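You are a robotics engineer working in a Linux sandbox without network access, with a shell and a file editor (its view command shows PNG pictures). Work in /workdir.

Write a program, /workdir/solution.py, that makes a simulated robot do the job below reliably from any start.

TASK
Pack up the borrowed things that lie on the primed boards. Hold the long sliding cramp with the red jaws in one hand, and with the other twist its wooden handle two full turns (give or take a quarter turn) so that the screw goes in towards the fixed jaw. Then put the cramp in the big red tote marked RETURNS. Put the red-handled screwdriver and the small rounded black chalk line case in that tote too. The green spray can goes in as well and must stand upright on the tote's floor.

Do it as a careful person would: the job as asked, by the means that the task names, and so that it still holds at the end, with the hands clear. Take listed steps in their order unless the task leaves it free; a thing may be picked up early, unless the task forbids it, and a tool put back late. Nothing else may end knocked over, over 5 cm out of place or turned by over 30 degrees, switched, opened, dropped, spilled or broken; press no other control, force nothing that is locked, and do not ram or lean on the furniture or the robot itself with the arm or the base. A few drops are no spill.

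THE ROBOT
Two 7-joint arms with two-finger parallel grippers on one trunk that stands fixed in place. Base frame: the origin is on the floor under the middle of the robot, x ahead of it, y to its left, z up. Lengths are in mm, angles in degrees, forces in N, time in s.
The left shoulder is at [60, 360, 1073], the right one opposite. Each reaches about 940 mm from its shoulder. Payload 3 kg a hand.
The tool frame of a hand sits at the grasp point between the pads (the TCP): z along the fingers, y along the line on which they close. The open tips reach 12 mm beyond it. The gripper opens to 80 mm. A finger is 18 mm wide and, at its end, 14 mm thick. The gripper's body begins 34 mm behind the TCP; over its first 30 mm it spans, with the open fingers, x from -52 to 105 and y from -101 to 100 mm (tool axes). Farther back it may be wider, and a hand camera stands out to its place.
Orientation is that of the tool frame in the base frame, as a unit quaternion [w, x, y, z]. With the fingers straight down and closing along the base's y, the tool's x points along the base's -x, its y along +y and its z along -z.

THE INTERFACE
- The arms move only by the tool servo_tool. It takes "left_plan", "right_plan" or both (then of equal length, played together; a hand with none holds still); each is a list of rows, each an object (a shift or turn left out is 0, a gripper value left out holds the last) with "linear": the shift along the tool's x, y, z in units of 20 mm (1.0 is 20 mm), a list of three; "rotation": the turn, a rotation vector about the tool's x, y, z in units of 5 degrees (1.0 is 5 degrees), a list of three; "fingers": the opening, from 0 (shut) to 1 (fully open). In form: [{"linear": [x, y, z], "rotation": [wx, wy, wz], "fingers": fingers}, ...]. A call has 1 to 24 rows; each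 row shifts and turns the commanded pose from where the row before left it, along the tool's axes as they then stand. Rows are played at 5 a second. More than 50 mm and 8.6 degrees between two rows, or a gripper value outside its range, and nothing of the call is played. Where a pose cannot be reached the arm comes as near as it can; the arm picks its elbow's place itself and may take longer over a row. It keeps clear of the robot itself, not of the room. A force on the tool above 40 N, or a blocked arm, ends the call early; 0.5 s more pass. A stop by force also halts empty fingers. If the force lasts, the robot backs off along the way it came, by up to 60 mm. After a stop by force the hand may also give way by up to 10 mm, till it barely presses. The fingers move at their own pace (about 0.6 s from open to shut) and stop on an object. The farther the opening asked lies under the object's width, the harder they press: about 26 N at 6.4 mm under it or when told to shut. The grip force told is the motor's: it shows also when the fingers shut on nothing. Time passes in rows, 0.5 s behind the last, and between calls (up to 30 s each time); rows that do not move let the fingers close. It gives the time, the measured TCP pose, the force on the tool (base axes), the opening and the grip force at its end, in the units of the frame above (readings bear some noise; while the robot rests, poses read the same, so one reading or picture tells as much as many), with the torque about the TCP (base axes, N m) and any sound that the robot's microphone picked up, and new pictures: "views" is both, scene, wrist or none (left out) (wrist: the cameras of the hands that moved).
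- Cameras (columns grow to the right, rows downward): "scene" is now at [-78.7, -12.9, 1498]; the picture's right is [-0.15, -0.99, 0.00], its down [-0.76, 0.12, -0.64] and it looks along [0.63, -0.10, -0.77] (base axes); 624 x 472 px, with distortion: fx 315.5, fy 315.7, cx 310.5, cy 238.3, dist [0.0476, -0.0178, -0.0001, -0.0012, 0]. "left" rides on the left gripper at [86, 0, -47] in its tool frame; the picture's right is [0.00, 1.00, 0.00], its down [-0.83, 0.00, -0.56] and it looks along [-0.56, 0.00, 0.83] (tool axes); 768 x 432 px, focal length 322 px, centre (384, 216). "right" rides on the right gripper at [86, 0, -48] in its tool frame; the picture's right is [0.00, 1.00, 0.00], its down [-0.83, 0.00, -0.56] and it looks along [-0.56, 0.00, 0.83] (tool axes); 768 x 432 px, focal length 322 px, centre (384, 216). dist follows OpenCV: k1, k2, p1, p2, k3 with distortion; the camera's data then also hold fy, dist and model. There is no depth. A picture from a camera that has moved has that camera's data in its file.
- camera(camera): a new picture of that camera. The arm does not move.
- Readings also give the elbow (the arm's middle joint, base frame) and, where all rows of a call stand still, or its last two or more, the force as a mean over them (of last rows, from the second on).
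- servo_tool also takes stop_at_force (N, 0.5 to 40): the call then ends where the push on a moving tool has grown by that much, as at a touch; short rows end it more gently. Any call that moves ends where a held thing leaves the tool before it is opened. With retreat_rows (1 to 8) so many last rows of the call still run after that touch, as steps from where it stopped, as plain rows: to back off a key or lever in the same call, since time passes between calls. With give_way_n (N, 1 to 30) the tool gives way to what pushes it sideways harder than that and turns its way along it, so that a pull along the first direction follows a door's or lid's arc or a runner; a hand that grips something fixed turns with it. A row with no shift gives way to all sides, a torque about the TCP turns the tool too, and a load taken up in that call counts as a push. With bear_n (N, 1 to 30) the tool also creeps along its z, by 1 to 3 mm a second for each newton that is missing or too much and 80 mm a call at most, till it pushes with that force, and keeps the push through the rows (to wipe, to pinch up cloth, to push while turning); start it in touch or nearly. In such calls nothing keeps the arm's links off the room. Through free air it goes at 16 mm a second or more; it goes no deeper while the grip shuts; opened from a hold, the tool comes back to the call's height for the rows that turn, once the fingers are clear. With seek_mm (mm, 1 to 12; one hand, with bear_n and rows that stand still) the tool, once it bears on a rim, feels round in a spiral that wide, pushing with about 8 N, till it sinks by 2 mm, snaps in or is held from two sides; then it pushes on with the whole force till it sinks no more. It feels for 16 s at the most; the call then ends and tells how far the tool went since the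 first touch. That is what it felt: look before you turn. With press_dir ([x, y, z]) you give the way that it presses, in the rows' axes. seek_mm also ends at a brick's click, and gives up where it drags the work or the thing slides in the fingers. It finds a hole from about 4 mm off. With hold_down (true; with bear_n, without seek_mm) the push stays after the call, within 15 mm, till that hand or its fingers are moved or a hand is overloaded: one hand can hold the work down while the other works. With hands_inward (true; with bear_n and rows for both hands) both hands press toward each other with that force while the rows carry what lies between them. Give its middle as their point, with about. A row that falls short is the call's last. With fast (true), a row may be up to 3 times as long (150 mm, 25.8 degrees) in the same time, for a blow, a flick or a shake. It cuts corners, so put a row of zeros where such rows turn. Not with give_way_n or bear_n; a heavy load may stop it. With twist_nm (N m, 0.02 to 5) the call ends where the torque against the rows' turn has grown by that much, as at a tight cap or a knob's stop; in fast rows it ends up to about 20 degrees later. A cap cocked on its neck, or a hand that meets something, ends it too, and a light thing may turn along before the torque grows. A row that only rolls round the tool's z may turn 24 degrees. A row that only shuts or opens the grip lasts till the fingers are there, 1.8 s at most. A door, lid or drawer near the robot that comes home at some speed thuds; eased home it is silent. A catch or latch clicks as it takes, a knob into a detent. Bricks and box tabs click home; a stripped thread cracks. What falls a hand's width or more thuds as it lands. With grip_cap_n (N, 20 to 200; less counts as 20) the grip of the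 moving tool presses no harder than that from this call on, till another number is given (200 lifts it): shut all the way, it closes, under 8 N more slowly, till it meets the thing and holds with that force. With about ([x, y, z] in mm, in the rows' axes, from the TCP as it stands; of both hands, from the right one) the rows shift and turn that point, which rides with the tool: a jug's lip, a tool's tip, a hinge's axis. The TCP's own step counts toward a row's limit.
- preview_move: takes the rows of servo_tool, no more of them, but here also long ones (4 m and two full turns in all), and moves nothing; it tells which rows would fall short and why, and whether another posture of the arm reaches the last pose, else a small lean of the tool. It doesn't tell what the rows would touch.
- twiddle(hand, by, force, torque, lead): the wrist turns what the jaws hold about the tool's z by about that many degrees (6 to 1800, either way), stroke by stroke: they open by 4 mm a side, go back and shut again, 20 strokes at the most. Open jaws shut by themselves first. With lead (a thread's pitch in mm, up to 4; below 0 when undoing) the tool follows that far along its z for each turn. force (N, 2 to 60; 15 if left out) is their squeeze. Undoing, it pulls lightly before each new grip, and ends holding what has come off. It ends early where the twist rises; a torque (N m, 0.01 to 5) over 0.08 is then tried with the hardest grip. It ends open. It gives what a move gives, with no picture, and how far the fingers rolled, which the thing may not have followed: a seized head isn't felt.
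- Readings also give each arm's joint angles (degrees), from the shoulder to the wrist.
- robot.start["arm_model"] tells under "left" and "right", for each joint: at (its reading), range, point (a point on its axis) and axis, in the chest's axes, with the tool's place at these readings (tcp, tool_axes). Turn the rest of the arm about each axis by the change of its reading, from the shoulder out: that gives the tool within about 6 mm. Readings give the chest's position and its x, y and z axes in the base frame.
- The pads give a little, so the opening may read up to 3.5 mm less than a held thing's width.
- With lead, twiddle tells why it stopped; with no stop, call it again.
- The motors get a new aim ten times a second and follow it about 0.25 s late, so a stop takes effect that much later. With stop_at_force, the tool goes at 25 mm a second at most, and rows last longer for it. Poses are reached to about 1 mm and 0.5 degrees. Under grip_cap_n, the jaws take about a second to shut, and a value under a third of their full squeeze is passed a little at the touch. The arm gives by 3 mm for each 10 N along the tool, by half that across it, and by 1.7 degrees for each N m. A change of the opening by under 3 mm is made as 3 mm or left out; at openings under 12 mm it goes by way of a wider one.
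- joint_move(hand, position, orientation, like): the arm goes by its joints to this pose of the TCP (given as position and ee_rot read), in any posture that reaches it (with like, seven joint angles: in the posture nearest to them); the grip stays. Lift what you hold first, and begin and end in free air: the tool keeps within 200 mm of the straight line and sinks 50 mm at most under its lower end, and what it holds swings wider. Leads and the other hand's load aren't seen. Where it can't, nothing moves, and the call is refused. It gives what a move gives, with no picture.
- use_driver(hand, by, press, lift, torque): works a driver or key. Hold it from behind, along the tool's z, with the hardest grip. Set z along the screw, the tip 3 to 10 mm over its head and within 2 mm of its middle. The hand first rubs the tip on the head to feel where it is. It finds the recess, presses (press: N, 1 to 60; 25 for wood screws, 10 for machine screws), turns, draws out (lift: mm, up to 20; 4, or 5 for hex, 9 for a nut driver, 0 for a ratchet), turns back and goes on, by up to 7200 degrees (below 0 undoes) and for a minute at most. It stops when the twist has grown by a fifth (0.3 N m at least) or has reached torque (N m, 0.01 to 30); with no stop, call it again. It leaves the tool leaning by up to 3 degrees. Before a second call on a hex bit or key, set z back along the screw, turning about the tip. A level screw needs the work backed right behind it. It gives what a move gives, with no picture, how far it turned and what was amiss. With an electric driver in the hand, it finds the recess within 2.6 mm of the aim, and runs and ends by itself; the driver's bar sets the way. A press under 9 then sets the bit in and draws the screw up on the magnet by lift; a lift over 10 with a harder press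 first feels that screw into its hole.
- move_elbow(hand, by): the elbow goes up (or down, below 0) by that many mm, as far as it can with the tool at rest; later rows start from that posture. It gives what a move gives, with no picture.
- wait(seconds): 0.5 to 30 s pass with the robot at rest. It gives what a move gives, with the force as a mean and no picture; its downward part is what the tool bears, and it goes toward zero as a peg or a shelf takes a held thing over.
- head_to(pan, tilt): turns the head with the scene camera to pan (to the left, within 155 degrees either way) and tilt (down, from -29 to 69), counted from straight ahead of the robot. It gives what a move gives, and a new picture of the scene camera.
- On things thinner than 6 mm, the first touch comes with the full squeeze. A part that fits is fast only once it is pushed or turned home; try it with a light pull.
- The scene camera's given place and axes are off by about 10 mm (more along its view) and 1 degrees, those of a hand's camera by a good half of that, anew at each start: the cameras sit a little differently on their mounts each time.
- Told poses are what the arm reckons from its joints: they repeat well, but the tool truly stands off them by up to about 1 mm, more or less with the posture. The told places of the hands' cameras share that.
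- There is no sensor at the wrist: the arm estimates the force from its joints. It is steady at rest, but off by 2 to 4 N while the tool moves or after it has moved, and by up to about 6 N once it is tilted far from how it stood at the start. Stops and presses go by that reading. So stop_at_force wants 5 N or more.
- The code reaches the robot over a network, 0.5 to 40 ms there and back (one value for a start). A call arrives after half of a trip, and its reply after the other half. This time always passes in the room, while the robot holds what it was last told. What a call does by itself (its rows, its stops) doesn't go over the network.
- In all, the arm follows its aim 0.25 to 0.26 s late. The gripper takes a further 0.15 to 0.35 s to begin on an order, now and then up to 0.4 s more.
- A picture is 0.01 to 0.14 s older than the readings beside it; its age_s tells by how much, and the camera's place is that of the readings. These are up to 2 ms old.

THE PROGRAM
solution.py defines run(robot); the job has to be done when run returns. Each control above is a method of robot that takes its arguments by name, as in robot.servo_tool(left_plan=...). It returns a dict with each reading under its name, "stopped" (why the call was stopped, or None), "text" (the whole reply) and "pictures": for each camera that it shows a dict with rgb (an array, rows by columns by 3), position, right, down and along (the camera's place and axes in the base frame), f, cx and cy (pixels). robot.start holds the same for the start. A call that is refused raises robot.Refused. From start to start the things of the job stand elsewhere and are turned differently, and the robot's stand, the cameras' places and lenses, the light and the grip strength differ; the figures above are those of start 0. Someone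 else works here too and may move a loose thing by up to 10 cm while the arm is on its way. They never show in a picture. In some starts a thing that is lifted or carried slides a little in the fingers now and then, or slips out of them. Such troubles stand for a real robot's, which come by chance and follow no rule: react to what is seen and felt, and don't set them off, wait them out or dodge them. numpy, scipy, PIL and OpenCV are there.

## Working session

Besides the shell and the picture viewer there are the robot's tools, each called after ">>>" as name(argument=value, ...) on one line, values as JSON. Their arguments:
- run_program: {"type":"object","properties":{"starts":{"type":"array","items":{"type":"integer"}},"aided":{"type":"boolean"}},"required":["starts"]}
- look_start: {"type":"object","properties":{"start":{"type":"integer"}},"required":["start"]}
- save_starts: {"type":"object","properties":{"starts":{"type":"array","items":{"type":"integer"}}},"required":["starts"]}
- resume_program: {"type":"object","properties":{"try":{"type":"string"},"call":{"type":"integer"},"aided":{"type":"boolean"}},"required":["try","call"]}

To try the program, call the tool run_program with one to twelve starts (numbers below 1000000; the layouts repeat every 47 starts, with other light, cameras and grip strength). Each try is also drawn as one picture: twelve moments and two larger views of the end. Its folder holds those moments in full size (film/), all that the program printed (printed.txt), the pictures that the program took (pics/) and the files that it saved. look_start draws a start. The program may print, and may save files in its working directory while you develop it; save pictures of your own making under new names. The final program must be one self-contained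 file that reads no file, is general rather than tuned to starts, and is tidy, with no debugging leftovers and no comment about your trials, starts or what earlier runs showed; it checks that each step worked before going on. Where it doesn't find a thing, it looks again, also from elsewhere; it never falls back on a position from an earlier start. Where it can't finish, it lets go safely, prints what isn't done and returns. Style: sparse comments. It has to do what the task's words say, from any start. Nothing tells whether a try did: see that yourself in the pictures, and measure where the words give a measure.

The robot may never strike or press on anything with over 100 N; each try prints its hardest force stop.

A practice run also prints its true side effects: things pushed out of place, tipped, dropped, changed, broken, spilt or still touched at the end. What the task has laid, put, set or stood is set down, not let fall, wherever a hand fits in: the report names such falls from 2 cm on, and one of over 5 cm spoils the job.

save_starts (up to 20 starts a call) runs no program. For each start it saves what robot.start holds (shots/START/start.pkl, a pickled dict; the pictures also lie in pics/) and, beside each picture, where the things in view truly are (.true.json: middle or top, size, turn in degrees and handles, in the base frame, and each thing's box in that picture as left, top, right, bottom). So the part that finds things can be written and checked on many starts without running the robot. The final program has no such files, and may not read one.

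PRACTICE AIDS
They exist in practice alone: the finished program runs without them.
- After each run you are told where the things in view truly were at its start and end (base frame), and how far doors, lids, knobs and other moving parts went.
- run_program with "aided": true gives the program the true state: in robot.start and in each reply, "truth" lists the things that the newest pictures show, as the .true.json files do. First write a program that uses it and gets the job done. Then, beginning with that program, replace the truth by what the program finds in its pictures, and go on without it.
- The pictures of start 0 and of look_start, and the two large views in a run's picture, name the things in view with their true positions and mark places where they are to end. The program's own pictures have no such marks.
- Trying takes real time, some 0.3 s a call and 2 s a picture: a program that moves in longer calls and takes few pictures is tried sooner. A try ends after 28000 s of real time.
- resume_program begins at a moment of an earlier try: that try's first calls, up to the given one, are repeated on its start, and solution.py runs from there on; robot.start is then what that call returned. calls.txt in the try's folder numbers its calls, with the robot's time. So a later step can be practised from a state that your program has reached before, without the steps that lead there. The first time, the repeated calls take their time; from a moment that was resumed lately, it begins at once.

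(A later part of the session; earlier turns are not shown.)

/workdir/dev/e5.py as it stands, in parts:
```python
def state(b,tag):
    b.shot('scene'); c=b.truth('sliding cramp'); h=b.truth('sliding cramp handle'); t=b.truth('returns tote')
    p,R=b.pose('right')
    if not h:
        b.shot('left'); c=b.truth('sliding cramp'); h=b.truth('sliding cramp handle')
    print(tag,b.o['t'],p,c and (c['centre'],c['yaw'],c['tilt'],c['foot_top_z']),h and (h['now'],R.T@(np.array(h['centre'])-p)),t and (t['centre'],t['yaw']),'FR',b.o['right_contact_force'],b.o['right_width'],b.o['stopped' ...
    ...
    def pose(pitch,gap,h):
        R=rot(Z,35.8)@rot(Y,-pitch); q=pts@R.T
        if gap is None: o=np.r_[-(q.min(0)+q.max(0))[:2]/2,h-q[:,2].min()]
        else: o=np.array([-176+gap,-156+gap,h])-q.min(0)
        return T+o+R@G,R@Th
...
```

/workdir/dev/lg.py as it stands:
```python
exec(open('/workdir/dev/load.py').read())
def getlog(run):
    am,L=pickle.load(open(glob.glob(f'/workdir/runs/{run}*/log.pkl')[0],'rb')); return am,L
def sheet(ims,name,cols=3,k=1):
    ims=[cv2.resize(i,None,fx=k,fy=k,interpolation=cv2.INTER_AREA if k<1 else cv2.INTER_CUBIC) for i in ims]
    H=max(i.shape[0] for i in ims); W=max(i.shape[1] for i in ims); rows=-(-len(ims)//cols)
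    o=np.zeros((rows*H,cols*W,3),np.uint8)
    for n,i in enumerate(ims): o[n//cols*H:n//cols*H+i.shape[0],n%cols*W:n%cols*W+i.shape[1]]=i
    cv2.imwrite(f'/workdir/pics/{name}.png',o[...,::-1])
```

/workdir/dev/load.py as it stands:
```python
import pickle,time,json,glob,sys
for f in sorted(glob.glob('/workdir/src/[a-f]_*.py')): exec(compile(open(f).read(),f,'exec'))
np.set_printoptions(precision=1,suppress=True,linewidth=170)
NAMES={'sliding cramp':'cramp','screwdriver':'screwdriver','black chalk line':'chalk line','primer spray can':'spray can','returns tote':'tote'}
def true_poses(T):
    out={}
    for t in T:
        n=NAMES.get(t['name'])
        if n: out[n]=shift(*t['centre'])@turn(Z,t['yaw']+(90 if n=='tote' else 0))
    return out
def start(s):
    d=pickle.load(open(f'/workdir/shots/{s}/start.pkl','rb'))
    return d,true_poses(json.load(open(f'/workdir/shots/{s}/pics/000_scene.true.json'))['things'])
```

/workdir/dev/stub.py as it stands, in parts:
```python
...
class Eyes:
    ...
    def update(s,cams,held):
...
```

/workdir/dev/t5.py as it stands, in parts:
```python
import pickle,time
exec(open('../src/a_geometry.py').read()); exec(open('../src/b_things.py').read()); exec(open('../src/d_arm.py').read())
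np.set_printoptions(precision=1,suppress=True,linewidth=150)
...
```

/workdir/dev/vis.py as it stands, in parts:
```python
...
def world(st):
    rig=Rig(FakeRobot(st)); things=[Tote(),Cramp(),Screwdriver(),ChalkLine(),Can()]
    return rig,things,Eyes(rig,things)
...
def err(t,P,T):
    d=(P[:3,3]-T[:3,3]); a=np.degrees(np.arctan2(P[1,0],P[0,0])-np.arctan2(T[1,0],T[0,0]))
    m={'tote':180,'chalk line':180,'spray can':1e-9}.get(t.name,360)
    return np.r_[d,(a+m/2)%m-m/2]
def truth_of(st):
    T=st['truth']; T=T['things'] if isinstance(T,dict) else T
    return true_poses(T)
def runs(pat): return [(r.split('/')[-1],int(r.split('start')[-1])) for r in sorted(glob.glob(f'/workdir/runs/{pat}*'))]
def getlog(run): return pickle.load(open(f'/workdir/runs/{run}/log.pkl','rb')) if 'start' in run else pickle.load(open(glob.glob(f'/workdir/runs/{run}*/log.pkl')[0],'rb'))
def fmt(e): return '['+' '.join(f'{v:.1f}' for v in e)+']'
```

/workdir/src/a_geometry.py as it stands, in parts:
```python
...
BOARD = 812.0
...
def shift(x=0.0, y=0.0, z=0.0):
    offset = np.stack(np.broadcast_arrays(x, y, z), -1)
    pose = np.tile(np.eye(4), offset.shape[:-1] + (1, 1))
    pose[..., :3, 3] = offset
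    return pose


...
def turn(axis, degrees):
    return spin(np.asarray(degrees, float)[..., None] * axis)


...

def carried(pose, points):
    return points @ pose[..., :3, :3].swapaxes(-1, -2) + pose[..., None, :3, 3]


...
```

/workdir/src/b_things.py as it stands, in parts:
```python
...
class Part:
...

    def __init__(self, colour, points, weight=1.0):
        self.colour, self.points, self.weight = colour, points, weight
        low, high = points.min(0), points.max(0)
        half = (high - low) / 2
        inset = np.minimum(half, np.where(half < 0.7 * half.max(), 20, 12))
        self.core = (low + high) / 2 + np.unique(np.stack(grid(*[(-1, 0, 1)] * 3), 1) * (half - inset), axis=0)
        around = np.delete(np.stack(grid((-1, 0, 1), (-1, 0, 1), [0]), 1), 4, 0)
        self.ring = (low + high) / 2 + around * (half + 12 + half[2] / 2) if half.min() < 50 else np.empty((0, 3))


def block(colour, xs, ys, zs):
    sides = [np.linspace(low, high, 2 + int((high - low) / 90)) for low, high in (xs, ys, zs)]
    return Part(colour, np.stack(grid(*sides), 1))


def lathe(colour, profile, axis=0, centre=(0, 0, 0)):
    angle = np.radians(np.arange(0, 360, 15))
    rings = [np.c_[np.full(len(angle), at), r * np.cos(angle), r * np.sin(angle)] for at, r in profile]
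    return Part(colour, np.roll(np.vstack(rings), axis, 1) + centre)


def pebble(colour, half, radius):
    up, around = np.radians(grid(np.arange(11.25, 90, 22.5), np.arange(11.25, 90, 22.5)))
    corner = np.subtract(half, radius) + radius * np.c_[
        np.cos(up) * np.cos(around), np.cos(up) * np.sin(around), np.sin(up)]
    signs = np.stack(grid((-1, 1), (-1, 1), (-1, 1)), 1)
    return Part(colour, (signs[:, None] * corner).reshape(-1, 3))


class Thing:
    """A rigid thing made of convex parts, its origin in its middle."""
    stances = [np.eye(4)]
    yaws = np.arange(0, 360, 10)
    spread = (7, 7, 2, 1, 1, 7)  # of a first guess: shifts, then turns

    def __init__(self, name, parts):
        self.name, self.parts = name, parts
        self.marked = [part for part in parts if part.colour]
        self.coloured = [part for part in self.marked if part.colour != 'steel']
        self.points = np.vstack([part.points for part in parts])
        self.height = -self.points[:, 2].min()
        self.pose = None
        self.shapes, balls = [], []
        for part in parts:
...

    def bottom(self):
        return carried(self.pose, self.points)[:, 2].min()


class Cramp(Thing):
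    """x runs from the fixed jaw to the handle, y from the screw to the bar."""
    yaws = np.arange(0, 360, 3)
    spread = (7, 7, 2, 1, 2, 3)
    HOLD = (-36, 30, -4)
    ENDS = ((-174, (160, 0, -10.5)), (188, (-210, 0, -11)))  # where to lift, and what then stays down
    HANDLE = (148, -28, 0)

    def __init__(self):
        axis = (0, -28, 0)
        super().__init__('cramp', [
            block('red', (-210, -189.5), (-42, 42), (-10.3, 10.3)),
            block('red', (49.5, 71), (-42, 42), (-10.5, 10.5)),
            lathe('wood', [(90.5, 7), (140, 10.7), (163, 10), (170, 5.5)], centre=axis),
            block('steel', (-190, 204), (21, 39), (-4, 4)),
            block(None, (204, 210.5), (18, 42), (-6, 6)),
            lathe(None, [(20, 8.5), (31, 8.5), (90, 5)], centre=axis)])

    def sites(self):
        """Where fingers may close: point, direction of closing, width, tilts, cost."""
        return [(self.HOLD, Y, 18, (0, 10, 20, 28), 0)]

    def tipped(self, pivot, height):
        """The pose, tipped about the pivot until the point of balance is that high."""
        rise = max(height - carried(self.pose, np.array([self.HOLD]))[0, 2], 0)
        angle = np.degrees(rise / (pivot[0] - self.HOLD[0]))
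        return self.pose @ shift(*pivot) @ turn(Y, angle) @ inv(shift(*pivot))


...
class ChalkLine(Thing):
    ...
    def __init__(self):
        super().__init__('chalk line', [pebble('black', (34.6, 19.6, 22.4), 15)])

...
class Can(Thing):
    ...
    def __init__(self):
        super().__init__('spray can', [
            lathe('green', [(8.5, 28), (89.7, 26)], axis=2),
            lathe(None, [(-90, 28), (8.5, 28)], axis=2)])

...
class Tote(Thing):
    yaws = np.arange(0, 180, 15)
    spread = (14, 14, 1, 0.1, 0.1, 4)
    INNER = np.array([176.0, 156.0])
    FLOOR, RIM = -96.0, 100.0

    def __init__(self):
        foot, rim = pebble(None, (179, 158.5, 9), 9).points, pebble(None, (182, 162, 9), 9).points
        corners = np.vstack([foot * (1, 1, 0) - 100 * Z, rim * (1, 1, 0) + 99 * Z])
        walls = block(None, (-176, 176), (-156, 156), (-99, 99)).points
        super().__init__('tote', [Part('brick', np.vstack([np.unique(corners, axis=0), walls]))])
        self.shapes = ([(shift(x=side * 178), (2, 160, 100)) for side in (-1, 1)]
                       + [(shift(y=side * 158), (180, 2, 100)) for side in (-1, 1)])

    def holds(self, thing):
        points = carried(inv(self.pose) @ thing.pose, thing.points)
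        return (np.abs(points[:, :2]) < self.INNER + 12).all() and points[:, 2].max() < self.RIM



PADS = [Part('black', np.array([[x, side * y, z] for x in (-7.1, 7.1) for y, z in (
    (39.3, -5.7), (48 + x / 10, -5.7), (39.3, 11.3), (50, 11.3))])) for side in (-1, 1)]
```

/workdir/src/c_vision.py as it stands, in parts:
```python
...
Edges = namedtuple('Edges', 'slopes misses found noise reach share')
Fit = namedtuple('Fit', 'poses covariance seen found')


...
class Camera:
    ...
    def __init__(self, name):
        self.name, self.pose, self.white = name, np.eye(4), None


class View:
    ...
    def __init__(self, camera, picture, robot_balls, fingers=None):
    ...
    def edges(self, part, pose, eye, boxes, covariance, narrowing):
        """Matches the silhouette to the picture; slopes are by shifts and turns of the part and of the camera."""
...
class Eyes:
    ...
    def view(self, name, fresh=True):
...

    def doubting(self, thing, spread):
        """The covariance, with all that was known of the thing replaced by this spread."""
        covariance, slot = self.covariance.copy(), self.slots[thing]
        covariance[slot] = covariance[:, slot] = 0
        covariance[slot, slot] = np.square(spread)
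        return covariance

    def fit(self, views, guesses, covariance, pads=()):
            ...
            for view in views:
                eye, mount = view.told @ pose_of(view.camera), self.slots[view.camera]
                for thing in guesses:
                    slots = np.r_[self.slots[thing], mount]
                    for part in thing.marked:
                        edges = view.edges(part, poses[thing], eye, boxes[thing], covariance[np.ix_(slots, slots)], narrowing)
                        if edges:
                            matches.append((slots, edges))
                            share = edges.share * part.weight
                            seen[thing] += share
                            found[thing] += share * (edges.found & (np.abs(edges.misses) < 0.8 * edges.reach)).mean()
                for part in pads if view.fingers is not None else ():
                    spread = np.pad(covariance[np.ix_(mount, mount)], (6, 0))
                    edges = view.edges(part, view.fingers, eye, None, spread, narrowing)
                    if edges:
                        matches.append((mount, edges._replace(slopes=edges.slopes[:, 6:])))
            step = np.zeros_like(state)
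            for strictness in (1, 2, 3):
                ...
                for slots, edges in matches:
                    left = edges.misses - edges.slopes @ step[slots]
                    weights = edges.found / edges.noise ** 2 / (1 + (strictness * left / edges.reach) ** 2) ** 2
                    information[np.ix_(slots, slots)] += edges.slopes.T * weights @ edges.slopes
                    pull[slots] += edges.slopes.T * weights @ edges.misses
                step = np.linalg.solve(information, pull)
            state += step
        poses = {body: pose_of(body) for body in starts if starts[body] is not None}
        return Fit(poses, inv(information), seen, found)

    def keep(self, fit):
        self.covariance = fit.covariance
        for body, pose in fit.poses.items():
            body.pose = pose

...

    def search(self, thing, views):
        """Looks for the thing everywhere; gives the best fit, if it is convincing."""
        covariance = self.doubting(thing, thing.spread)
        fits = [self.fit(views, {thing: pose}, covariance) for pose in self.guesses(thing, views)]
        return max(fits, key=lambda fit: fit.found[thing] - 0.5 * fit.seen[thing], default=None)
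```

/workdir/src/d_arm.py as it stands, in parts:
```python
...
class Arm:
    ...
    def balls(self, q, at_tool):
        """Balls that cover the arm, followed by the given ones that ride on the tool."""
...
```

View /workdir/start0/pics/000_scene.png

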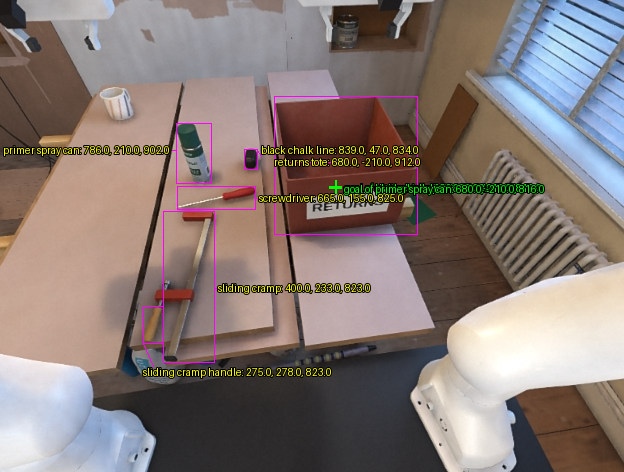

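```bash
cd /workdir; export OMP_NUM_THREADS=1 OPENBLAS_NUM_THREADS=1; cat > dev/lay.py <<'E'
exec(open('/workdir/dev/load.py').read())
for s in range(47):
    d,T=start(s); print(s,*[f"{k[:3]} {T[k][0,3]:.0f},{T[k][1,3]:.0f}"+(f",{np.degrees(np.arctan2(T[k][1,0],T[k][0,0])):.0f}" if k!='spray can' else '') for k in ('tote','cramp','screwdriver','chalk line','spray can') if k in T],sep='|')
E
python dev/lay.py; cat runs/013_start0/printed.txt | head -70
```

```text
0|tot 680,-210,0|cra 400,233,172|scr 665,155,102|cha 839,47,171|spr 786,210
1|tot 680,-260,0|cra 400,121,-90|scr 645,48,-175|cha 806,158,17|spr 886,6
2|tot 680,-210,0|cra 417,103,-175|scr 649,271,-168|cha 814,83,33|spr 814,298
3|tot 680,-210,0|cra 390,73,-172|scr 755,202,5|cha 559,216,-172|spr 714,293
4|tot 680,-260,0|cra 400,121,-90|scr 551,190,-45|cha 780,172,118|spr 936,106
5|tot 680,-210,0|cra 400,171,-90|scr 539,225,108|cha 902,113,3|spr 925,187
6|tot 680,-210,0|cra 353,174,56|scr 561,166,-95|cha 840,136,164|spr 702,199
7|tot 680,-210,0|cra 400,171,-90|scr 539,147,78|cha 814,251,98|spr 925,89
8|tot 680,-210,0|cra 400,171,-90|scr 721,221,-96|cha 640,244,52|spr 752,42
9|tot 680,-210,0|cra 400,171,-90|scr 659,239,67|cha 833,66,-154|spr 758,207
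10|tot 680,-310,0|cra 400,71,-90|scr 760,120,-84|cha 493,8,77|spr 670,141
11|tot 680,-310,0|cra 365,67,120|scr 690,100,90|cha 874,12,69|spr 759,149
12|tot 680,-260,0|cra 400,121,-90|scr 581,74,-51|cha 736,221,139|spr 990,180
13|tot 680,-110,0|cra 400,271,-90|scr 561,229,-142|cha 818,252,-115|spr 950,201
14|tot 680,-260,0|cra 400,121,-90|scr 612,201,-43|cha 546,49,82|spr 849,109
15|tot 680,-160,0|cra 400,221,-90|scr 504,284,-75|cha 628,115,-118|spr 760,101
16|tot 680,-210,0|cra 379,196,40|scr 717,285,161|cha 712,163,-119|spr 847,154
17|tot 730,-160,0|cra 418,211,-54|scr 642,261,-81|cha 836,97,150|spr 785,237
18|tot 680,-260,0|cra 400,121,-90|scr 619,179,-86|cha 677,-2,63|spr 823,141
19|tot 680,-260,0|cra 379,118,-102|scr 555,83,-90|cha 826,145,-155|spr 611,120
20|tot 680,-260,0|cra 400,121,-90|scr 647,153,152|cha 904,63,84|spr 990,30
21|tot 680,-160,0|cra 400,221,-90|scr 550,284,130|cha 717,225,-107|spr 843,166
22|tot 680,-210,0|cra 400,171,-90|scr 619,274,-31|cha 629,83,162|spr 896,164
23|tot 680,-210,0|cra 571,135,-19|scr 607,299,-5|cha 875,127,-124|spr 839,231
24|tot 680,-210,0|cra 400,171,-90|scr 582,55,-163|cha 872,108,-17|spr 771,160
25|tot 730,-260,0|cra 450,121,-90|scr 582,192,-74|cha 819,142,157|spr 680,23
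26|tot 680,-210,0|cra 361,166,-90|scr 576,79,-177|cha 819,84,10|spr 805,282
27|tot 680,-510,0|cra 366,-124,-56|scr 561,-123,-88|cha 637,-120,135|spr 966,-222
28|tot 680,-10,0|cra 400,371,-90|scr 607,420,14|cha 627,336,-11|spr 950,270
29|tot 730,-210,0|cra 450,171,-90|scr 599,160,-60|cha 941,196,-102|spr 725,154
30|tot 730,-260,0|cra 406,123,52|scr 722,139,177|cha 816,23,-128|spr 803,219
31|tot 680,-110,0|cra 400,271,-90|scr 632,353,-29|cha 824,162,-106|spr 945,270
32|tot 680,-210,0|cra 400,171,-90|scr 576,176,90|cha 625,164,103|spr 798,206
33|tot 680,-260,0|cra 438,44,8|scr 622,198,177|cha 826,134,-6|spr 719,27
34|tot 680,-110,0|cra 371,271,-93|scr 593,180,32|cha 797,272,17|spr 978,284
35|tot 680,-210,0|cra 449,164,-58|scr 770,217,7|cha 645,99,-110|spr 786,59
36|tot 680,-110,0|cra 353,271,103|scr 522,302,102|cha 642,260,-150|spr 969,297
37|tot 680,-160,0|cra 400,221,-90|scr 615,161,-95|cha 886,204,78|spr 731,291
38|tot 680,-210,0|cra 400,171,-90|scr 634,214,8|cha 523,109,-83|spr 969,245
39|tot 680,-210,0|cra 400,171,-90|scr 548,90,-53|cha 718,246,-50|spr 856,172
40|tot 730,-210,0|cra 450,171,-90|scr 590,203,-109|cha 739,128,-4|spr 900,167
41|tot 680,-160,0|cra 400,221,-90|scr 737,264,24|cha 701,143,90|spr 938,106
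42|tot 680,-210,0|cra 400,171,-90|scr 533,201,87|cha 695,191,9|spr 961,227
43|tot 680,-210,0|cra 400,171,-90|scr 580,153,-82|cha 644,114,92|spr 880,53
44|tot 730,-260,0|cra 377,129,-64|scr 587,157,-71|cha 756,81,139|spr 910,225
45|tot 680,-210,0|cra 400,171,-90|scr 598,233,143|cha 645,95,166|spr 806,238
46|tot 680,-210,0|cra 400,171,-90|scr 608,147,-14|cha 483,47,90|spr 859,130
4.0 posture off 8.4 [19.  2. -0. 82. 17. 96. 55.] [11.   2.2  8.3 82.  16.3 96.7 55.5]
21.8 pick right ('cramp', np.float64(3.62), array([ 0.17, -0.02, -0.98]))
  done 44.6 [17.9, 80.1] [ 1.1  0.4 -6.4]
44.6 twist  
50.5 posture off 3.5 [ 55.   8.   9. 123. -41.  50. -89.] [ 51.5   8.4  13.  123.1 -41.6  50.  -88.3]
53.2 posture off 15.3 [  63.   -2.    3.  134.  -49.   49. -175.] [  48.1   -1.7   18.   134.   -47.9   49.3 -175.2]
handle [128.5 -28.7  -1.2] 0.0
handle [128.5 -28.7  -1.2] 0.0
handle [123.8 -28.4  -3.6] 728.8
handle [123.8 -28.4  -3.6] 728.8
  done 136.2 [17.9, 80.1] [-1.1 -0.3 -4.8]
136.2 lay_cramp  
146.3 joint_move stopped (right hand): the held thing left the tool; the commanded pose is now the measured one
146.3 posture off 17.0 [ 26.  24.   5.  71. -12.  91. -78.] [ 33.   20.3  11.3  81.8 -18.2  82.3 -94.6]
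the cramp slipped out of the fingers
moved cramp [ 5.86e+02 -1.00e+00  1.15e+03] [609.0, -32.0, 975.0]
no arm reaches the cramp
no arm reaches the cramp
no arm reaches the cramp
no arm reaches the cramp
no arm reaches the cramp
146.3 pick right ('screwdriver', np.float64(2.0), array([ 0.,  0., -1.]))
151.4 joint_move stopped (right hand): the force on the tool passed its limit at 40 N (the readings are from after the stop); t
151.4 posture off 3.7 [ 37.  53.   0.  61.  -0.  67. -65.] [ 35.4  49.6   2.5  61.1  -2.7  70.2 -67.9]
the right arm was stopped on its way
151.4 pick right ('screwdriver', np.float64(2.0), array([ 0.,  0., -1.]))
156.4 posture off 5.5 [ 36.  52.   1.  61.  -1.  68. -66.] [ 35.1  52.7   2.6  56.1  -1.9  73.2 -66.3]
157.3 joint_move stopped (right hand): the force on the tool passed its limit at 42 N (the readings are from after the stop); t
157.3 posture off 7.3 [ 37.  53.   0.  61.  -0.  67. -65.] [ 34.8  53.5   2.8  54.9  -1.7  73.8 -65.5]
the right arm was stopped on its way
157.3 pick right ('screwdriver', np.float64(1.95), array([ 0.,  0., -1.]))
162.3 posture off 3.9 [ 36.  53.   1.  59.  -1.  68. -65.] [ 34.7  53.4   2.9  55.6  -1.7  72.4 -65.1]
163.1 posture off 6.4 [ 37.  53.   0.  61.  -0.  67. -65.] [ 34.7  53.8   3.   55.   -1.7  72.9 -65.2]
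165.9 servo_tool stopped in row 6 (right hand): the force on the tool changed by as much as was asked; the commanded pose now l
the fingers did not get hold of the screwdriver
167.3 pick right ('screwdriver', np.float64(1.73), array([ 0.,  0., -1.]))
175.8 servo_tool stopped in row 5 (right hand): the force on the tool changed by as much as was asked; the commanded pose now l
the fingers did not get hold of the screwdriver
177.2 pick right ('screwdriver', np.float64(2.0), array([ 0.,  0., -1.]))
184.4 posture off 4.5 [ 40.  27.  -7.  69.  -1.  64. -73.] [ 36.9  26.9  -3.   68.8  -3.1  63.4 -71.8]
188.4 servo_tool stopped in row 5 (right hand): the force on the tool changed by as much as was asked; the commanded pose now l
the fingers did not get hold of the screwdriver
189.8 pick right ('screwdriver', np.float64(2.0), array([ 0.,  0., -1.]))
195.2 servo_tool stopped in row 4 (right hand): the force on the tool changed by as much as was asked; the commanded pose now l
the fingers did not get hold of the screwdriver
196.6 pick left ('chalk line', np.float64(0.38), array([ 0.49, -0.08, -0.87]))
209.8 posture off 6.9 [  46.    0.  -33.   81.   41.   41. -131.] [ 3.960e+01 -1.000e-01 -2.640e+01  8.160e+01  4.070e+01  4.000e+01
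 -1.306e+02]
211.3 posture off 4.5 [  54.   29.  -42.   83.   49.   36. -162.] [  51.    27.9  -37.3   83.1   45.3   34.6 -160.7]
212.8 joint_move stopped (left hand): the arm was blocked (forearm on something outside); the commanded pose is now the measure
212.8 posture off 5.9 [  62.   59.  -50.   84.   57.   31. -194.] [  58.5   53.4  -45.    84.5   50.9   29.3 -189.6]
the left arm was stopped on its way
212.8 pick left ('chalk line', np.float64(0.52), array([ 0.49, -0.08, -0.87]))
217.2 posture off 6.3 [  43.   31.  -60.   56.   50.   32. -178.] [  40.    28.3  -54.2   56.1   43.9   31.4 -175.5]
218.3 posture off 5.0 [  51.   30.  -62.   68.   54.   26. -187.] [  49.2   28.1  -57.8   68.6   49.1   24.  -184.4]
219.9 joint_move stopped (left hand): the force on the tool passed its limit at 40 N (the readings are from after the stop); th
219.9 posture off 5.2 [  62.   59.  -50.   84.   57.   31. -194.] [  58.9   54.6  -46.4   84.    51.6   28.2 -191.5]
the left arm was stopped on its way
219.9 pick left ('chalk line', np.float64(0.96), array([ 0.26, -0.04, -0.97]))
225.0 posture off 3.2 [  47.   32.  -37.   70.   47.   28. -128.] [  44.9   31.3  -34.2   70.5   44.6   27.7 -126.8]
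227.8 posture off 3.4 [ 40.  40. -39.  59.  42.  44. -70.] [ 38.   39.5 -35.5  59.5  38.9  43.5 -68.9]
  done 242.2 [56.7, 39.8] [ 1.  -0.4  1. ]
249.5 posture off 5.8 [  13.   -3.    8.  140.    1.   58. -179.] [  18.9   -3.1    2.4  139.8    0.8   58.2 -179.2]
moved cramp [615. -28. 973.] [595.0, -35.0, 977.0]
250.9 lower left [422. 219. 837.]
258.9 servo_tool stopped in row 14 (left hand): the force on the tool changed by as much as was asked; the commanded pose now l
  done 262.4 [56.7, 53.8] [ 1.9 -0.3  1.4]
262.4 pick right ('chalk line', np.float64(1.99), array([ 0.,  0., -1.]))
  done 289.9 [39.8, 53.8] [ 0.6  1.7 -1.5]
296.9 lower right [ 713. -243.  841.]
```

```bash
cd /workdir; export OMP_NUM_THREADS=1 OPENBLAS_NUM_THREADS=1; cp -r src src_bak1
python - <<'E'
import re
def sub(f,a,b):
    s=open(f).read(); assert s.count(a)==1,(f,a,s.count(a)); open(f,'w').write(s.replace(a,b))
B='src/b_things.py'; C='src/c_vision.py'
sub(B,"""    def __init__(self, colour, points, weight=1.0):
        self.colour, self.points, self.weight = colour, points, weight""","""    def __init__(self, colour, points):
        self.colour, self.points = colour, points""")
sub(B,"""    spread = (7, 7, 2, 1, 1, 7)  # of a first guess: shifts, then turns
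""","""    spread = (7, 7, 2, 1, 1, 7)  # of a first guess: shifts, then turns
    seating = (5, 5, 0.5, 0.3, 0.3, 4)  # of a pose that lies flat on the boards
""")
sub(B,"""    def bottom(self):
        return carried(self.pose, self.points)[:, 2].min()
""","""    def bottom(self):
        return carried(self.pose, self.points)[:, 2].min()

    def seated(self):
        \"\"\"The pose, laid flat on the boards.\"\"\"
        return shift(*self.pose[:2, 3], BOARD + self.height) @ turn(Z, heading(self.pose))

    def distance(self, pose):
        \"\"\"How far its farthest point is from where it is at that pose.\"\"\"
        here, there = carried(self.pose, self.balls[:, :3]), carried(pose, self.balls[:, :3])
        return norm(here[:, None] - there, axis=2).min(1).max()
""")
sub(B,"""    spread = (7, 7, 2, 1, 2, 3)
""","""    spread = (7, 7, 2, 1, 2, 3)
    seating = (5, 5, 1.5, 1, 2, 2)
""")
sub(B,"""            block('red', (-210, -189.5), (-42, 42), (-10.3, 10.3)),
            block('red', (49.5, 71), (-42, 42), (-10.5, 10.5)),
            lathe('wood', [(90.5, 7), (140, 10.7), (163, 10), (170, 5.5)], centre=axis),""","""            block('red', (-210, -189.5), (-42, 42), (-10.3, 10.3)),
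            block('red', (49.5, 71.5), (-42, 42), (-10.3, 10.3)),
            lathe('wood', [(91, 7), (140, 10.4), (163, 10.2), (170.5, 5.3)], centre=axis),""")
sub(B,"pebble('black', (34.6, 19.6, 22.4), 15)","pebble('black', (34.5, 19.3, 22.5), 14.6)")
sub(B,"[(8.5, 28), (89.7, 26)]","[(8.5, 27.8), (89.7, 26.5)]")
sub(B,"""    spread = (14, 14, 1, 0.1, 0.1, 4)
""","""    spread = (14, 14, 1, 0.1, 0.1, 4)
    seating = (5, 5, 0.5, 0.1, 0.1, 1.5)
""")
sub(B,"points[:, 2].max() < self.RIM\n\n\n\n","points[:, 2].max() < self.RIM\n\n\n")
sub('src/a_geometry.py',"def carried(pose, points):","""def heading(pose):
    return np.degrees(np.arctan2(pose[1, 0], pose[0, 0]))


def carried(pose, points):""")
sub(C,"""Fit = namedtuple('Fit', 'poses covariance seen found')
""","""Fit = namedtuple('Fit', 'poses covariance seen match')  # how many whole outlines showed, and what share matched
DRIFT = (2, 2, 0.4, 0.2, 0.2, 1.5)
""")
sub(C,"""                            share = edges.share * part.weight
""","""                            share = edges.share / len(thing.marked)
""")
sub(C,"""        return Fit(poses, inv(information), seen, found)
""","""        return Fit(poses, inv(information), seen, {thing: found[thing] / max(seen[thing], 0.1) for thing in seen})
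""")
sub(C,"""    def doubting(self, thing, spread):
        \"\"\"The covariance, with all that was known of the thing replaced by this spread.\"\"\"
        covariance, slot = self.covariance.copy(), self.slots[thing]
        covariance[slot] = covariance[:, slot] = 0
        covariance[slot, slot] = np.square(spread)
        return covariance
""","""    def doubting(self, thing, spread, afresh=True):
        \"\"\"The covariance with this spread for the thing, instead of or on top of what it had.\"\"\"
        covariance, slot = self.covariance.copy(), self.slots[thing]
        if afresh:
            covariance[slot] = covariance[:, slot] = 0
        covariance[slot, slot] += np.square(spread)
        return covariance
""")
s=open(C).read(); i=s.index("    def search(self, thing, views):")
s=s[:i]+'''    def search(self, thing, views, near=None):
        """Looks for the thing everywhere, or near a pose; gives the best fit, if it is convincing."""
        covariance = self.doubting(thing, thing.spread)
        fits = [self.fit(views, {thing: pose}, covariance) for pose in self.guesses(thing, views)
                if near is None or norm(pose[:3, 3] - near[:3, 3]) < 140]
        return max((fit for fit in fits if fit.match[thing] > 0.62 and fit.seen[thing] > 0.12 * len(views)),
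                   key=lambda fit: fit.seen[thing] * (fit.match[thing] - 0.5), default=None)

    def locate(self, things, views):
        """Searches for each of the things, then fits them and the cameras all together."""
        before = self.covariance
        for thing in things:
            thing.pose = None
        self.keep(self.fit(views, {}, before, PADS))
        for thing in things:
            fit = self.search(thing, views)
            if fit:
                self.keep(fit)
        self.covariance = before
        guesses = {thing: thing.seated() for thing in things if thing.pose is not None}
        for thing in guesses:
            self.covariance = self.doubting(thing, thing.seating)
        self.keep(self.fit(views, guesses, self.covariance, PADS))

    def follow(self, thing, views, spread=DRIFT):
        """Corrects the pose by about that much at most; tells whether the thing was seen there."""
        fit = self.fit(views, {thing: thing.pose}, self.doubting(thing, spread, afresh=False))
        if fit.match[thing] < 0.45:
            return False
        self.keep(fit)
        return True

    def has_moved(self, thing, views):
        here = self.fit(views, {thing: thing.pose}, self.doubting(thing, DRIFT, afresh=False))
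        if here.seen[thing] < 0.3:
            return False
        if here.match[thing] > 0.7:
            return thing.distance(here.poses[thing]) > 12
        there = self.search(thing, views, thing.pose)
        return bool(there) and there.match[thing] > here.match[thing] + 0.15 and thing.distance(there.poses[thing]) > 12
'''
open(C,'w').write(s)
E
cat > dev/v10.py <<'E'
exec(open('/workdir/dev/vis.py').read())
k=float(sys.argv[2]) if len(sys.argv)>2 else 1
for p in PADS: p.points=p.points*[1,1,1]+[-.56*k,0,.83*k]
for run,s in runs('016')[int(sys.argv[1])::2]:
    am,L=getlog(run); d,T=start(s); rig,things,eyes=world(d); views=[]; t0=time.time()
    for l in L:
        if l['tag'] in('','survey'): rig.state.update(l['state']); views.append(eyes.view(l['cam'],False)); T.update(truth_of(l['state']))
    K=eyes.keep; F=[]; eyes.keep=lambda f:(F.append(f),K(f))
    eyes.locate(things,views); f=F[-1]
    print(s,*[f'{fmt(err(t,t.pose,T[t.name]))} {f.seen[t]:.1f} {f.match[t]:.2f}' if t.pose is not None else 'NONE' for t in things],round(time.time()-t0))
    o='   pre'; t0=time.time()
    for i,l in enumerate(L):
        if l['tag'].startswith('pre') and l['cam']!='scene':
            rig.state.update(l['state']); v=[eyes.view(l['cam'],False)]; rig.state.update(L[i+1]['state']); v.append(eyes.view('scene',False)); t=next(t for t in things if t.name==l['tag'][4:])
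            if t.pose is None: continue
            mv=[x.name for x in things if x.pose is not None and eyes.has_moved(x,v)]
            ok=eyes.follow(t,v[:1]); f=F[-1]; o+=f' {t.name[:5]} {fmt(err(t,t.pose,truth_of(l["state"])[t.name]))} '+(f'{f.seen[t]:.1f} {f.match[t]:.2f}' if ok else 'UNSEEN')+(f' MOVED{mv}' if mv else '')
    print(o,round(time.time()-t0))
E
(python dev/v10.py 0 -1 > /tmp/a & python dev/v10.py 1 -1 > /tmp/b; wait); cat /tmp/a /tmp/b
```

```text
12 [-1.2 -0.1 0.7 -0.1] 3.2 0.86 [0.0 0.9 0.9 -0.1] 3.6 0.81 [0.4 -0.0 0.7 0.4] 6.7 0.78 [-0.4 -0.2 0.8 -0.1] 7.0 0.98 [-0.5 -0.6 0.5 -0.0] 6.2 0.94 19
   pre cramp [0.4 2.4 0.8 0.0] 0.2 0.66 screw [0.3 1.7 0.7 0.3] 0.7 0.78 chalk [0.3 -0.9 0.7 0.2] 1.0 0.84 2
20 [-1.1 0.1 -0.6 -0.1] 3.7 0.88 [-0.2 0.3 -0.8 -0.0] 4.2 0.78 [0.1 0.5 -0.3 -0.4] 7.0 0.82 [-0.2 -0.6 -0.2 0.1] 7.0 1.00 [0.0 -1.0 -0.6 -0.0] 6.7 0.89 20
   pre cramp [-1.1 -0.5 -0.9 0.3] 0.2 0.76 screw [0.8 0.2 -0.3 -0.4] 0.7 0.78 chalk [-0.7 -0.8 -0.2 -0.0] 1.0 1.00 4
27 [1.6 -0.9 -0.1 0.1] 3.9 0.86 [-1.0 -1.3 -1.1 -0.1] 5.4 0.83 [-0.6 -1.1 -1.0 0.2] 7.0 0.82 [0.2 -0.7 -0.5 -0.0] 7.0 1.00 [1.1 0.3 -0.5 -0.0] 5.6 0.82 18
   pre cramp [0.6 0.3 -1.1 -0.5] 0.5 0.74 screw [-0.5 -0.5 -0.9 0.3] 0.7 0.84 chalk [0.7 -0.5 -0.5 0.1] 1.0 0.79 spray [2.8 0.1 -0.0 0.0] 1.0 0.90 3
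29 [-0.1 -1.4 0.7 -0.1] 3.5 0.89 [0.3 -0.7 -0.1 -0.1] 4.9 0.83 [0.1 -1.4 0.3 -0.3] 7.0 0.89 [0.8 -1.3 0.2 0.1] 6.0 1.00 [0.3 -0.8 0.3 -0.0] 7.0 0.87 18
   pre cramp [0.3 1.2 -0.2 0.2] 0.5 0.77 screw [-0.9 -0.4 0.4 -0.2] 0.7 0.77 chalk [-0.5 -1.6 0.1 0.3] 1.0 1.00 spray [0.1 -0.4 0.4 0.0] 1.0 0.73 4
40 [0.1 -0.4 -0.1 -0.1] 3.5 0.89 [0.1 0.2 -0.7 0.0] 5.5 0.84 [0.1 0.6 0.2 -0.4] 7.0 0.93 [0.4 -0.0 -0.5 0.2] 7.0 1.00 [1.1 -0.2 -0.5 0.0] 6.9 0.91 18
   pre cramp [-0.3 0.3 -0.8 0.1] 0.4 0.76 screw [-0.8 -0.6 0.1 -0.2] 1.0 0.74 chalk [1.4 0.4 -0.5 0.5] 1.0 0.88 spray [0.5 0.9 -0.2 -0.0] 1.0 0.96 4
5 [-0.9 -1.1 0.3 0.1] 3.5 0.85 [-1.1 -0.2 1.0 0.1] 4.9 0.82 [-1.6 -0.2 0.5 -0.5] 6.9 0.87 [-1.4 -0.7 0.2 -0.6] 7.0 1.00 [-0.9 -0.6 0.1 -0.0] 5.9 0.88 18
   pre cramp [-0.9 0.6 0.9 -0.2] 0.2 0.82 screw [-1.1 0.4 0.5 -0.4] 1.0 0.85 chalk [-0.8 -0.6 0.1 -0.6] 1.0 1.00 spray [-0.3 -0.7 0.3 -0.0] 1.0 0.94 2
19 [0.4 1.3 -0.2 0.1] 3.1 0.86 [-0.3 0.3 -0.6 -0.1] 4.9 0.85 [-0.6 0.7 0.3 -0.0] 6.7 0.90 [0.3 1.0 -0.1 0.5] 6.3 1.00 [0.1 0.8 0.1 -0.0] 7.0 0.87 19
   pre cramp [0.5 0.0 -0.5 -0.1] 0.2 0.72 screw [-0.5 0.6 0.3 -0.2] 0.7 0.90 chalk [0.3 0.7 -0.2 0.5] 1.0 0.96 spray [-0.5 1.5 0.4 -0.0] 1.0 0.72 3
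22 [1.9 0.4 0.3 0.0] 3.3 0.88 [1.2 -0.5 -0.8 0.1] 4.4 0.80 [1.4 0.5 0.3 0.2] 7.0 0.85 [1.5 0.0 0.0 0.3] 7.0 0.96 [1.8 0.5 0.3 -0.0] 7.0 0.86 21
   pre cramp [-0.1 -2.8 -0.2 0.1] 0.3 0.74 screw [0.8 0.2 0.4 0.1] 0.9 0.80 chalk [-0.1 -1.2 0.0 0.6] 1.0 0.86 spray [-0.3 0.3 0.1 0.0] 1.0 0.79 4
28 [-1.2 0.5 -0.1 -0.2] 3.6 0.96 [0.6 1.5 0.1 -0.2] 4.3 0.86 [0.3 1.0 -0.2 -0.5] 6.0 0.83 [0.6 0.8 0.4 -0.4] 6.0 1.00 [0.8 -0.7 0.2 -0.0] 4.3 0.86 15
   pre cramp [0.4 0.2 0.1 -0.4] 0.2 0.64 screw [0.8 -0.1 -0.1 -0.7] 0.8 0.89 chalk [1.9 -0.4 0.3 -0.6] 1.0 0.99 spray [0.6 -0.6 0.6 0.0] 1.0 0.92 4
33 [-0.3 -0.3 0.3 -0.2] 3.5 0.91 [-0.2 -0.2 -1.5 0.1] 5.7 0.87 [0.4 -0.5 -0.5 -0.2] 7.0 0.86 [0.9 -0.9 0.4 -0.7] 5.1 1.00 [-0.0 -0.7 0.1 0.0] 7.0 0.84 18
   pre cramp [-0.0 -0.1 -1.6 -0.1] 0.4 0.72 screw [0.5 0.1 -0.4 -0.2] 0.7 0.84 chalk [1.4 -0.3 0.3 -0.6] 1.0 0.87 spray [0.6 -0.1 0.3 0.0] 1.0 0.59 3
44 [0.0 0.2 0.3 0.1] 3.4 0.89 [-1.1 -0.2 -1.0 0.2] 4.2 0.84 [-0.4 0.8 0.0 -0.4] 7.0 0.78 [0.3 0.3 -0.1 0.1] 7.0 0.99 [1.0 0.8 -0.5 0.0] 6.5 0.82 18
   pre cramp [-0.1 0.1 -0.9 0.4] 0.2 0.71 screw [-0.5 0.5 0.1 -0.5] 0.7 0.80 chalk [0.3 -0.2 -0.2 -0.1] 1.0 0.88 spray [-0.2 1.2 -0.1 -0.0] 1.0 0.96 4
9 [0.3 -0.8 0.3 0.1] 3.4 0.85 [0.3 -1.0 -1.0 0.2] 4.4 0.79 [0.2 -0.9 0.3 0.1] 7.0 0.87 [-0.1 -0.7 0.2 -0.0] 7.0 1.00 [-0.1 -0.4 -0.1 -0.0] 7.0 0.81 18
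   pre cramp [-0.3 1.1 -0.9 -0.3] 0.2 0.73 screw [0.8 -1.4 0.1 0.2] 1.0 0.78 chalk [-1.1 -0.0 0.2 0.2] 1.0 0.92 spray [-0.8 -0.3 0.2 0.0] 1.0 0.71 2
```

```bash
cd /workdir; export OMP_NUM_THREADS=1 OPENBLAS_NUM_THREADS=1; cat > dev/v11.py <<'E'
exec(open('/workdir/dev/vis.py').read())
P0=[p.points.copy() for p in PADS]; R={}
for run,s in runs('016')[int(sys.argv[1])::2]:
    am,L=getlog(run); d,T=start(s)
    for k in (-1,0,1,2):
        for p,q in zip(PADS,P0): p.points=q+[-.56*k,0,.83*k]
        rig,things,eyes=world(d); views=[]
        for l in L:
            if l['tag'] in('','survey'): rig.state.update(l['state']); views.append(eyes.view(l['cam'],False)); T.update(truth_of(l['state']))
        eyes.search=lambda t,v: eyes.fit(v,{t:T[t.name]@shift(2,2,0)},eyes.doubting(t,t.spread))
        eyes.locate(things,views); R.setdefault(('s',k),[]).extend(err(t,t.pose,T[t.name]) for t in things)
        for i,l in enumerate(L):
            if l['tag'].startswith('pre') and l['cam']!='scene':
                rig.state.update(l['state']); v=[eyes.view(l['cam'],False)]; t=next(t for t in things if t.name==l['tag'][4:])
                eyes.follow(t,v); R.setdefault(('p',k),[]).append(err(t,t.pose,truth_of(l["state"])[t.name]))
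np.set_printoptions(precision=2)
for k in sorted(R): print(k,np.mean(R[k],0),np.sqrt(np.mean(np.square(R[k]),0)))
E
(python dev/v11.py 0 > /tmp/a & python dev/v11.py 1 > /tmp/b; wait); cat /tmp/a /tmp/b
```

```text
('p', -1) [ 0.    0.05 -0.02 -0.02] [0.92 0.9  0.59 0.28]
('p', 0) [ 0.05  0.09 -0.25  0.  ] [0.96 0.93 0.66 0.28]
('p', 1) [ 0.15  0.15 -0.46  0.02] [0.98 0.95 0.82 0.28]
('p', 2) [ 0.23  0.18 -0.66  0.04] [1.01 0.95 1.03 0.31]
('s', -1) [-0.16 -0.42 -0.02 -0.06] [0.78 0.75 0.58 0.22]
('s', 0) [-0.2  -0.4  -0.2  -0.07] [0.8  0.75 0.63 0.22]
('s', 1) [-0.23 -0.36 -0.38 -0.07] [0.88 0.78 0.74 0.23]
('s', 2) [-0.25 -0.32 -0.54 -0.08] [1.01 0.81 0.88 0.23]
('p', -1) [ 0.18 -0.02 -0.06 -0.06] [0.69 0.86 0.49 0.33]
('p', 0) [ 0.26 -0.02 -0.28 -0.05] [0.72 0.81 0.61 0.32]
('p', 1) [ 0.35 -0.04 -0.51 -0.04] [0.78 0.78 0.81 0.32]
('p', 2) [ 0.42 -0.04 -0.73 -0.03] [0.87 0.77 1.03 0.31]
('s', -1) [ 0.33  0.1  -0.09 -0.02] [0.81 0.71 0.47 0.23]
('s', 0) [ 0.35  0.13 -0.28 -0.01] [0.76 0.7  0.59 0.23]
('s', 1) [ 0.35  0.15 -0.47 -0.02] [0.76 0.69 0.77 0.25]
('s', 2) [ 0.36  0.16 -0.65 -0.  ] [0.82 0.7  0.96 0.24]
```

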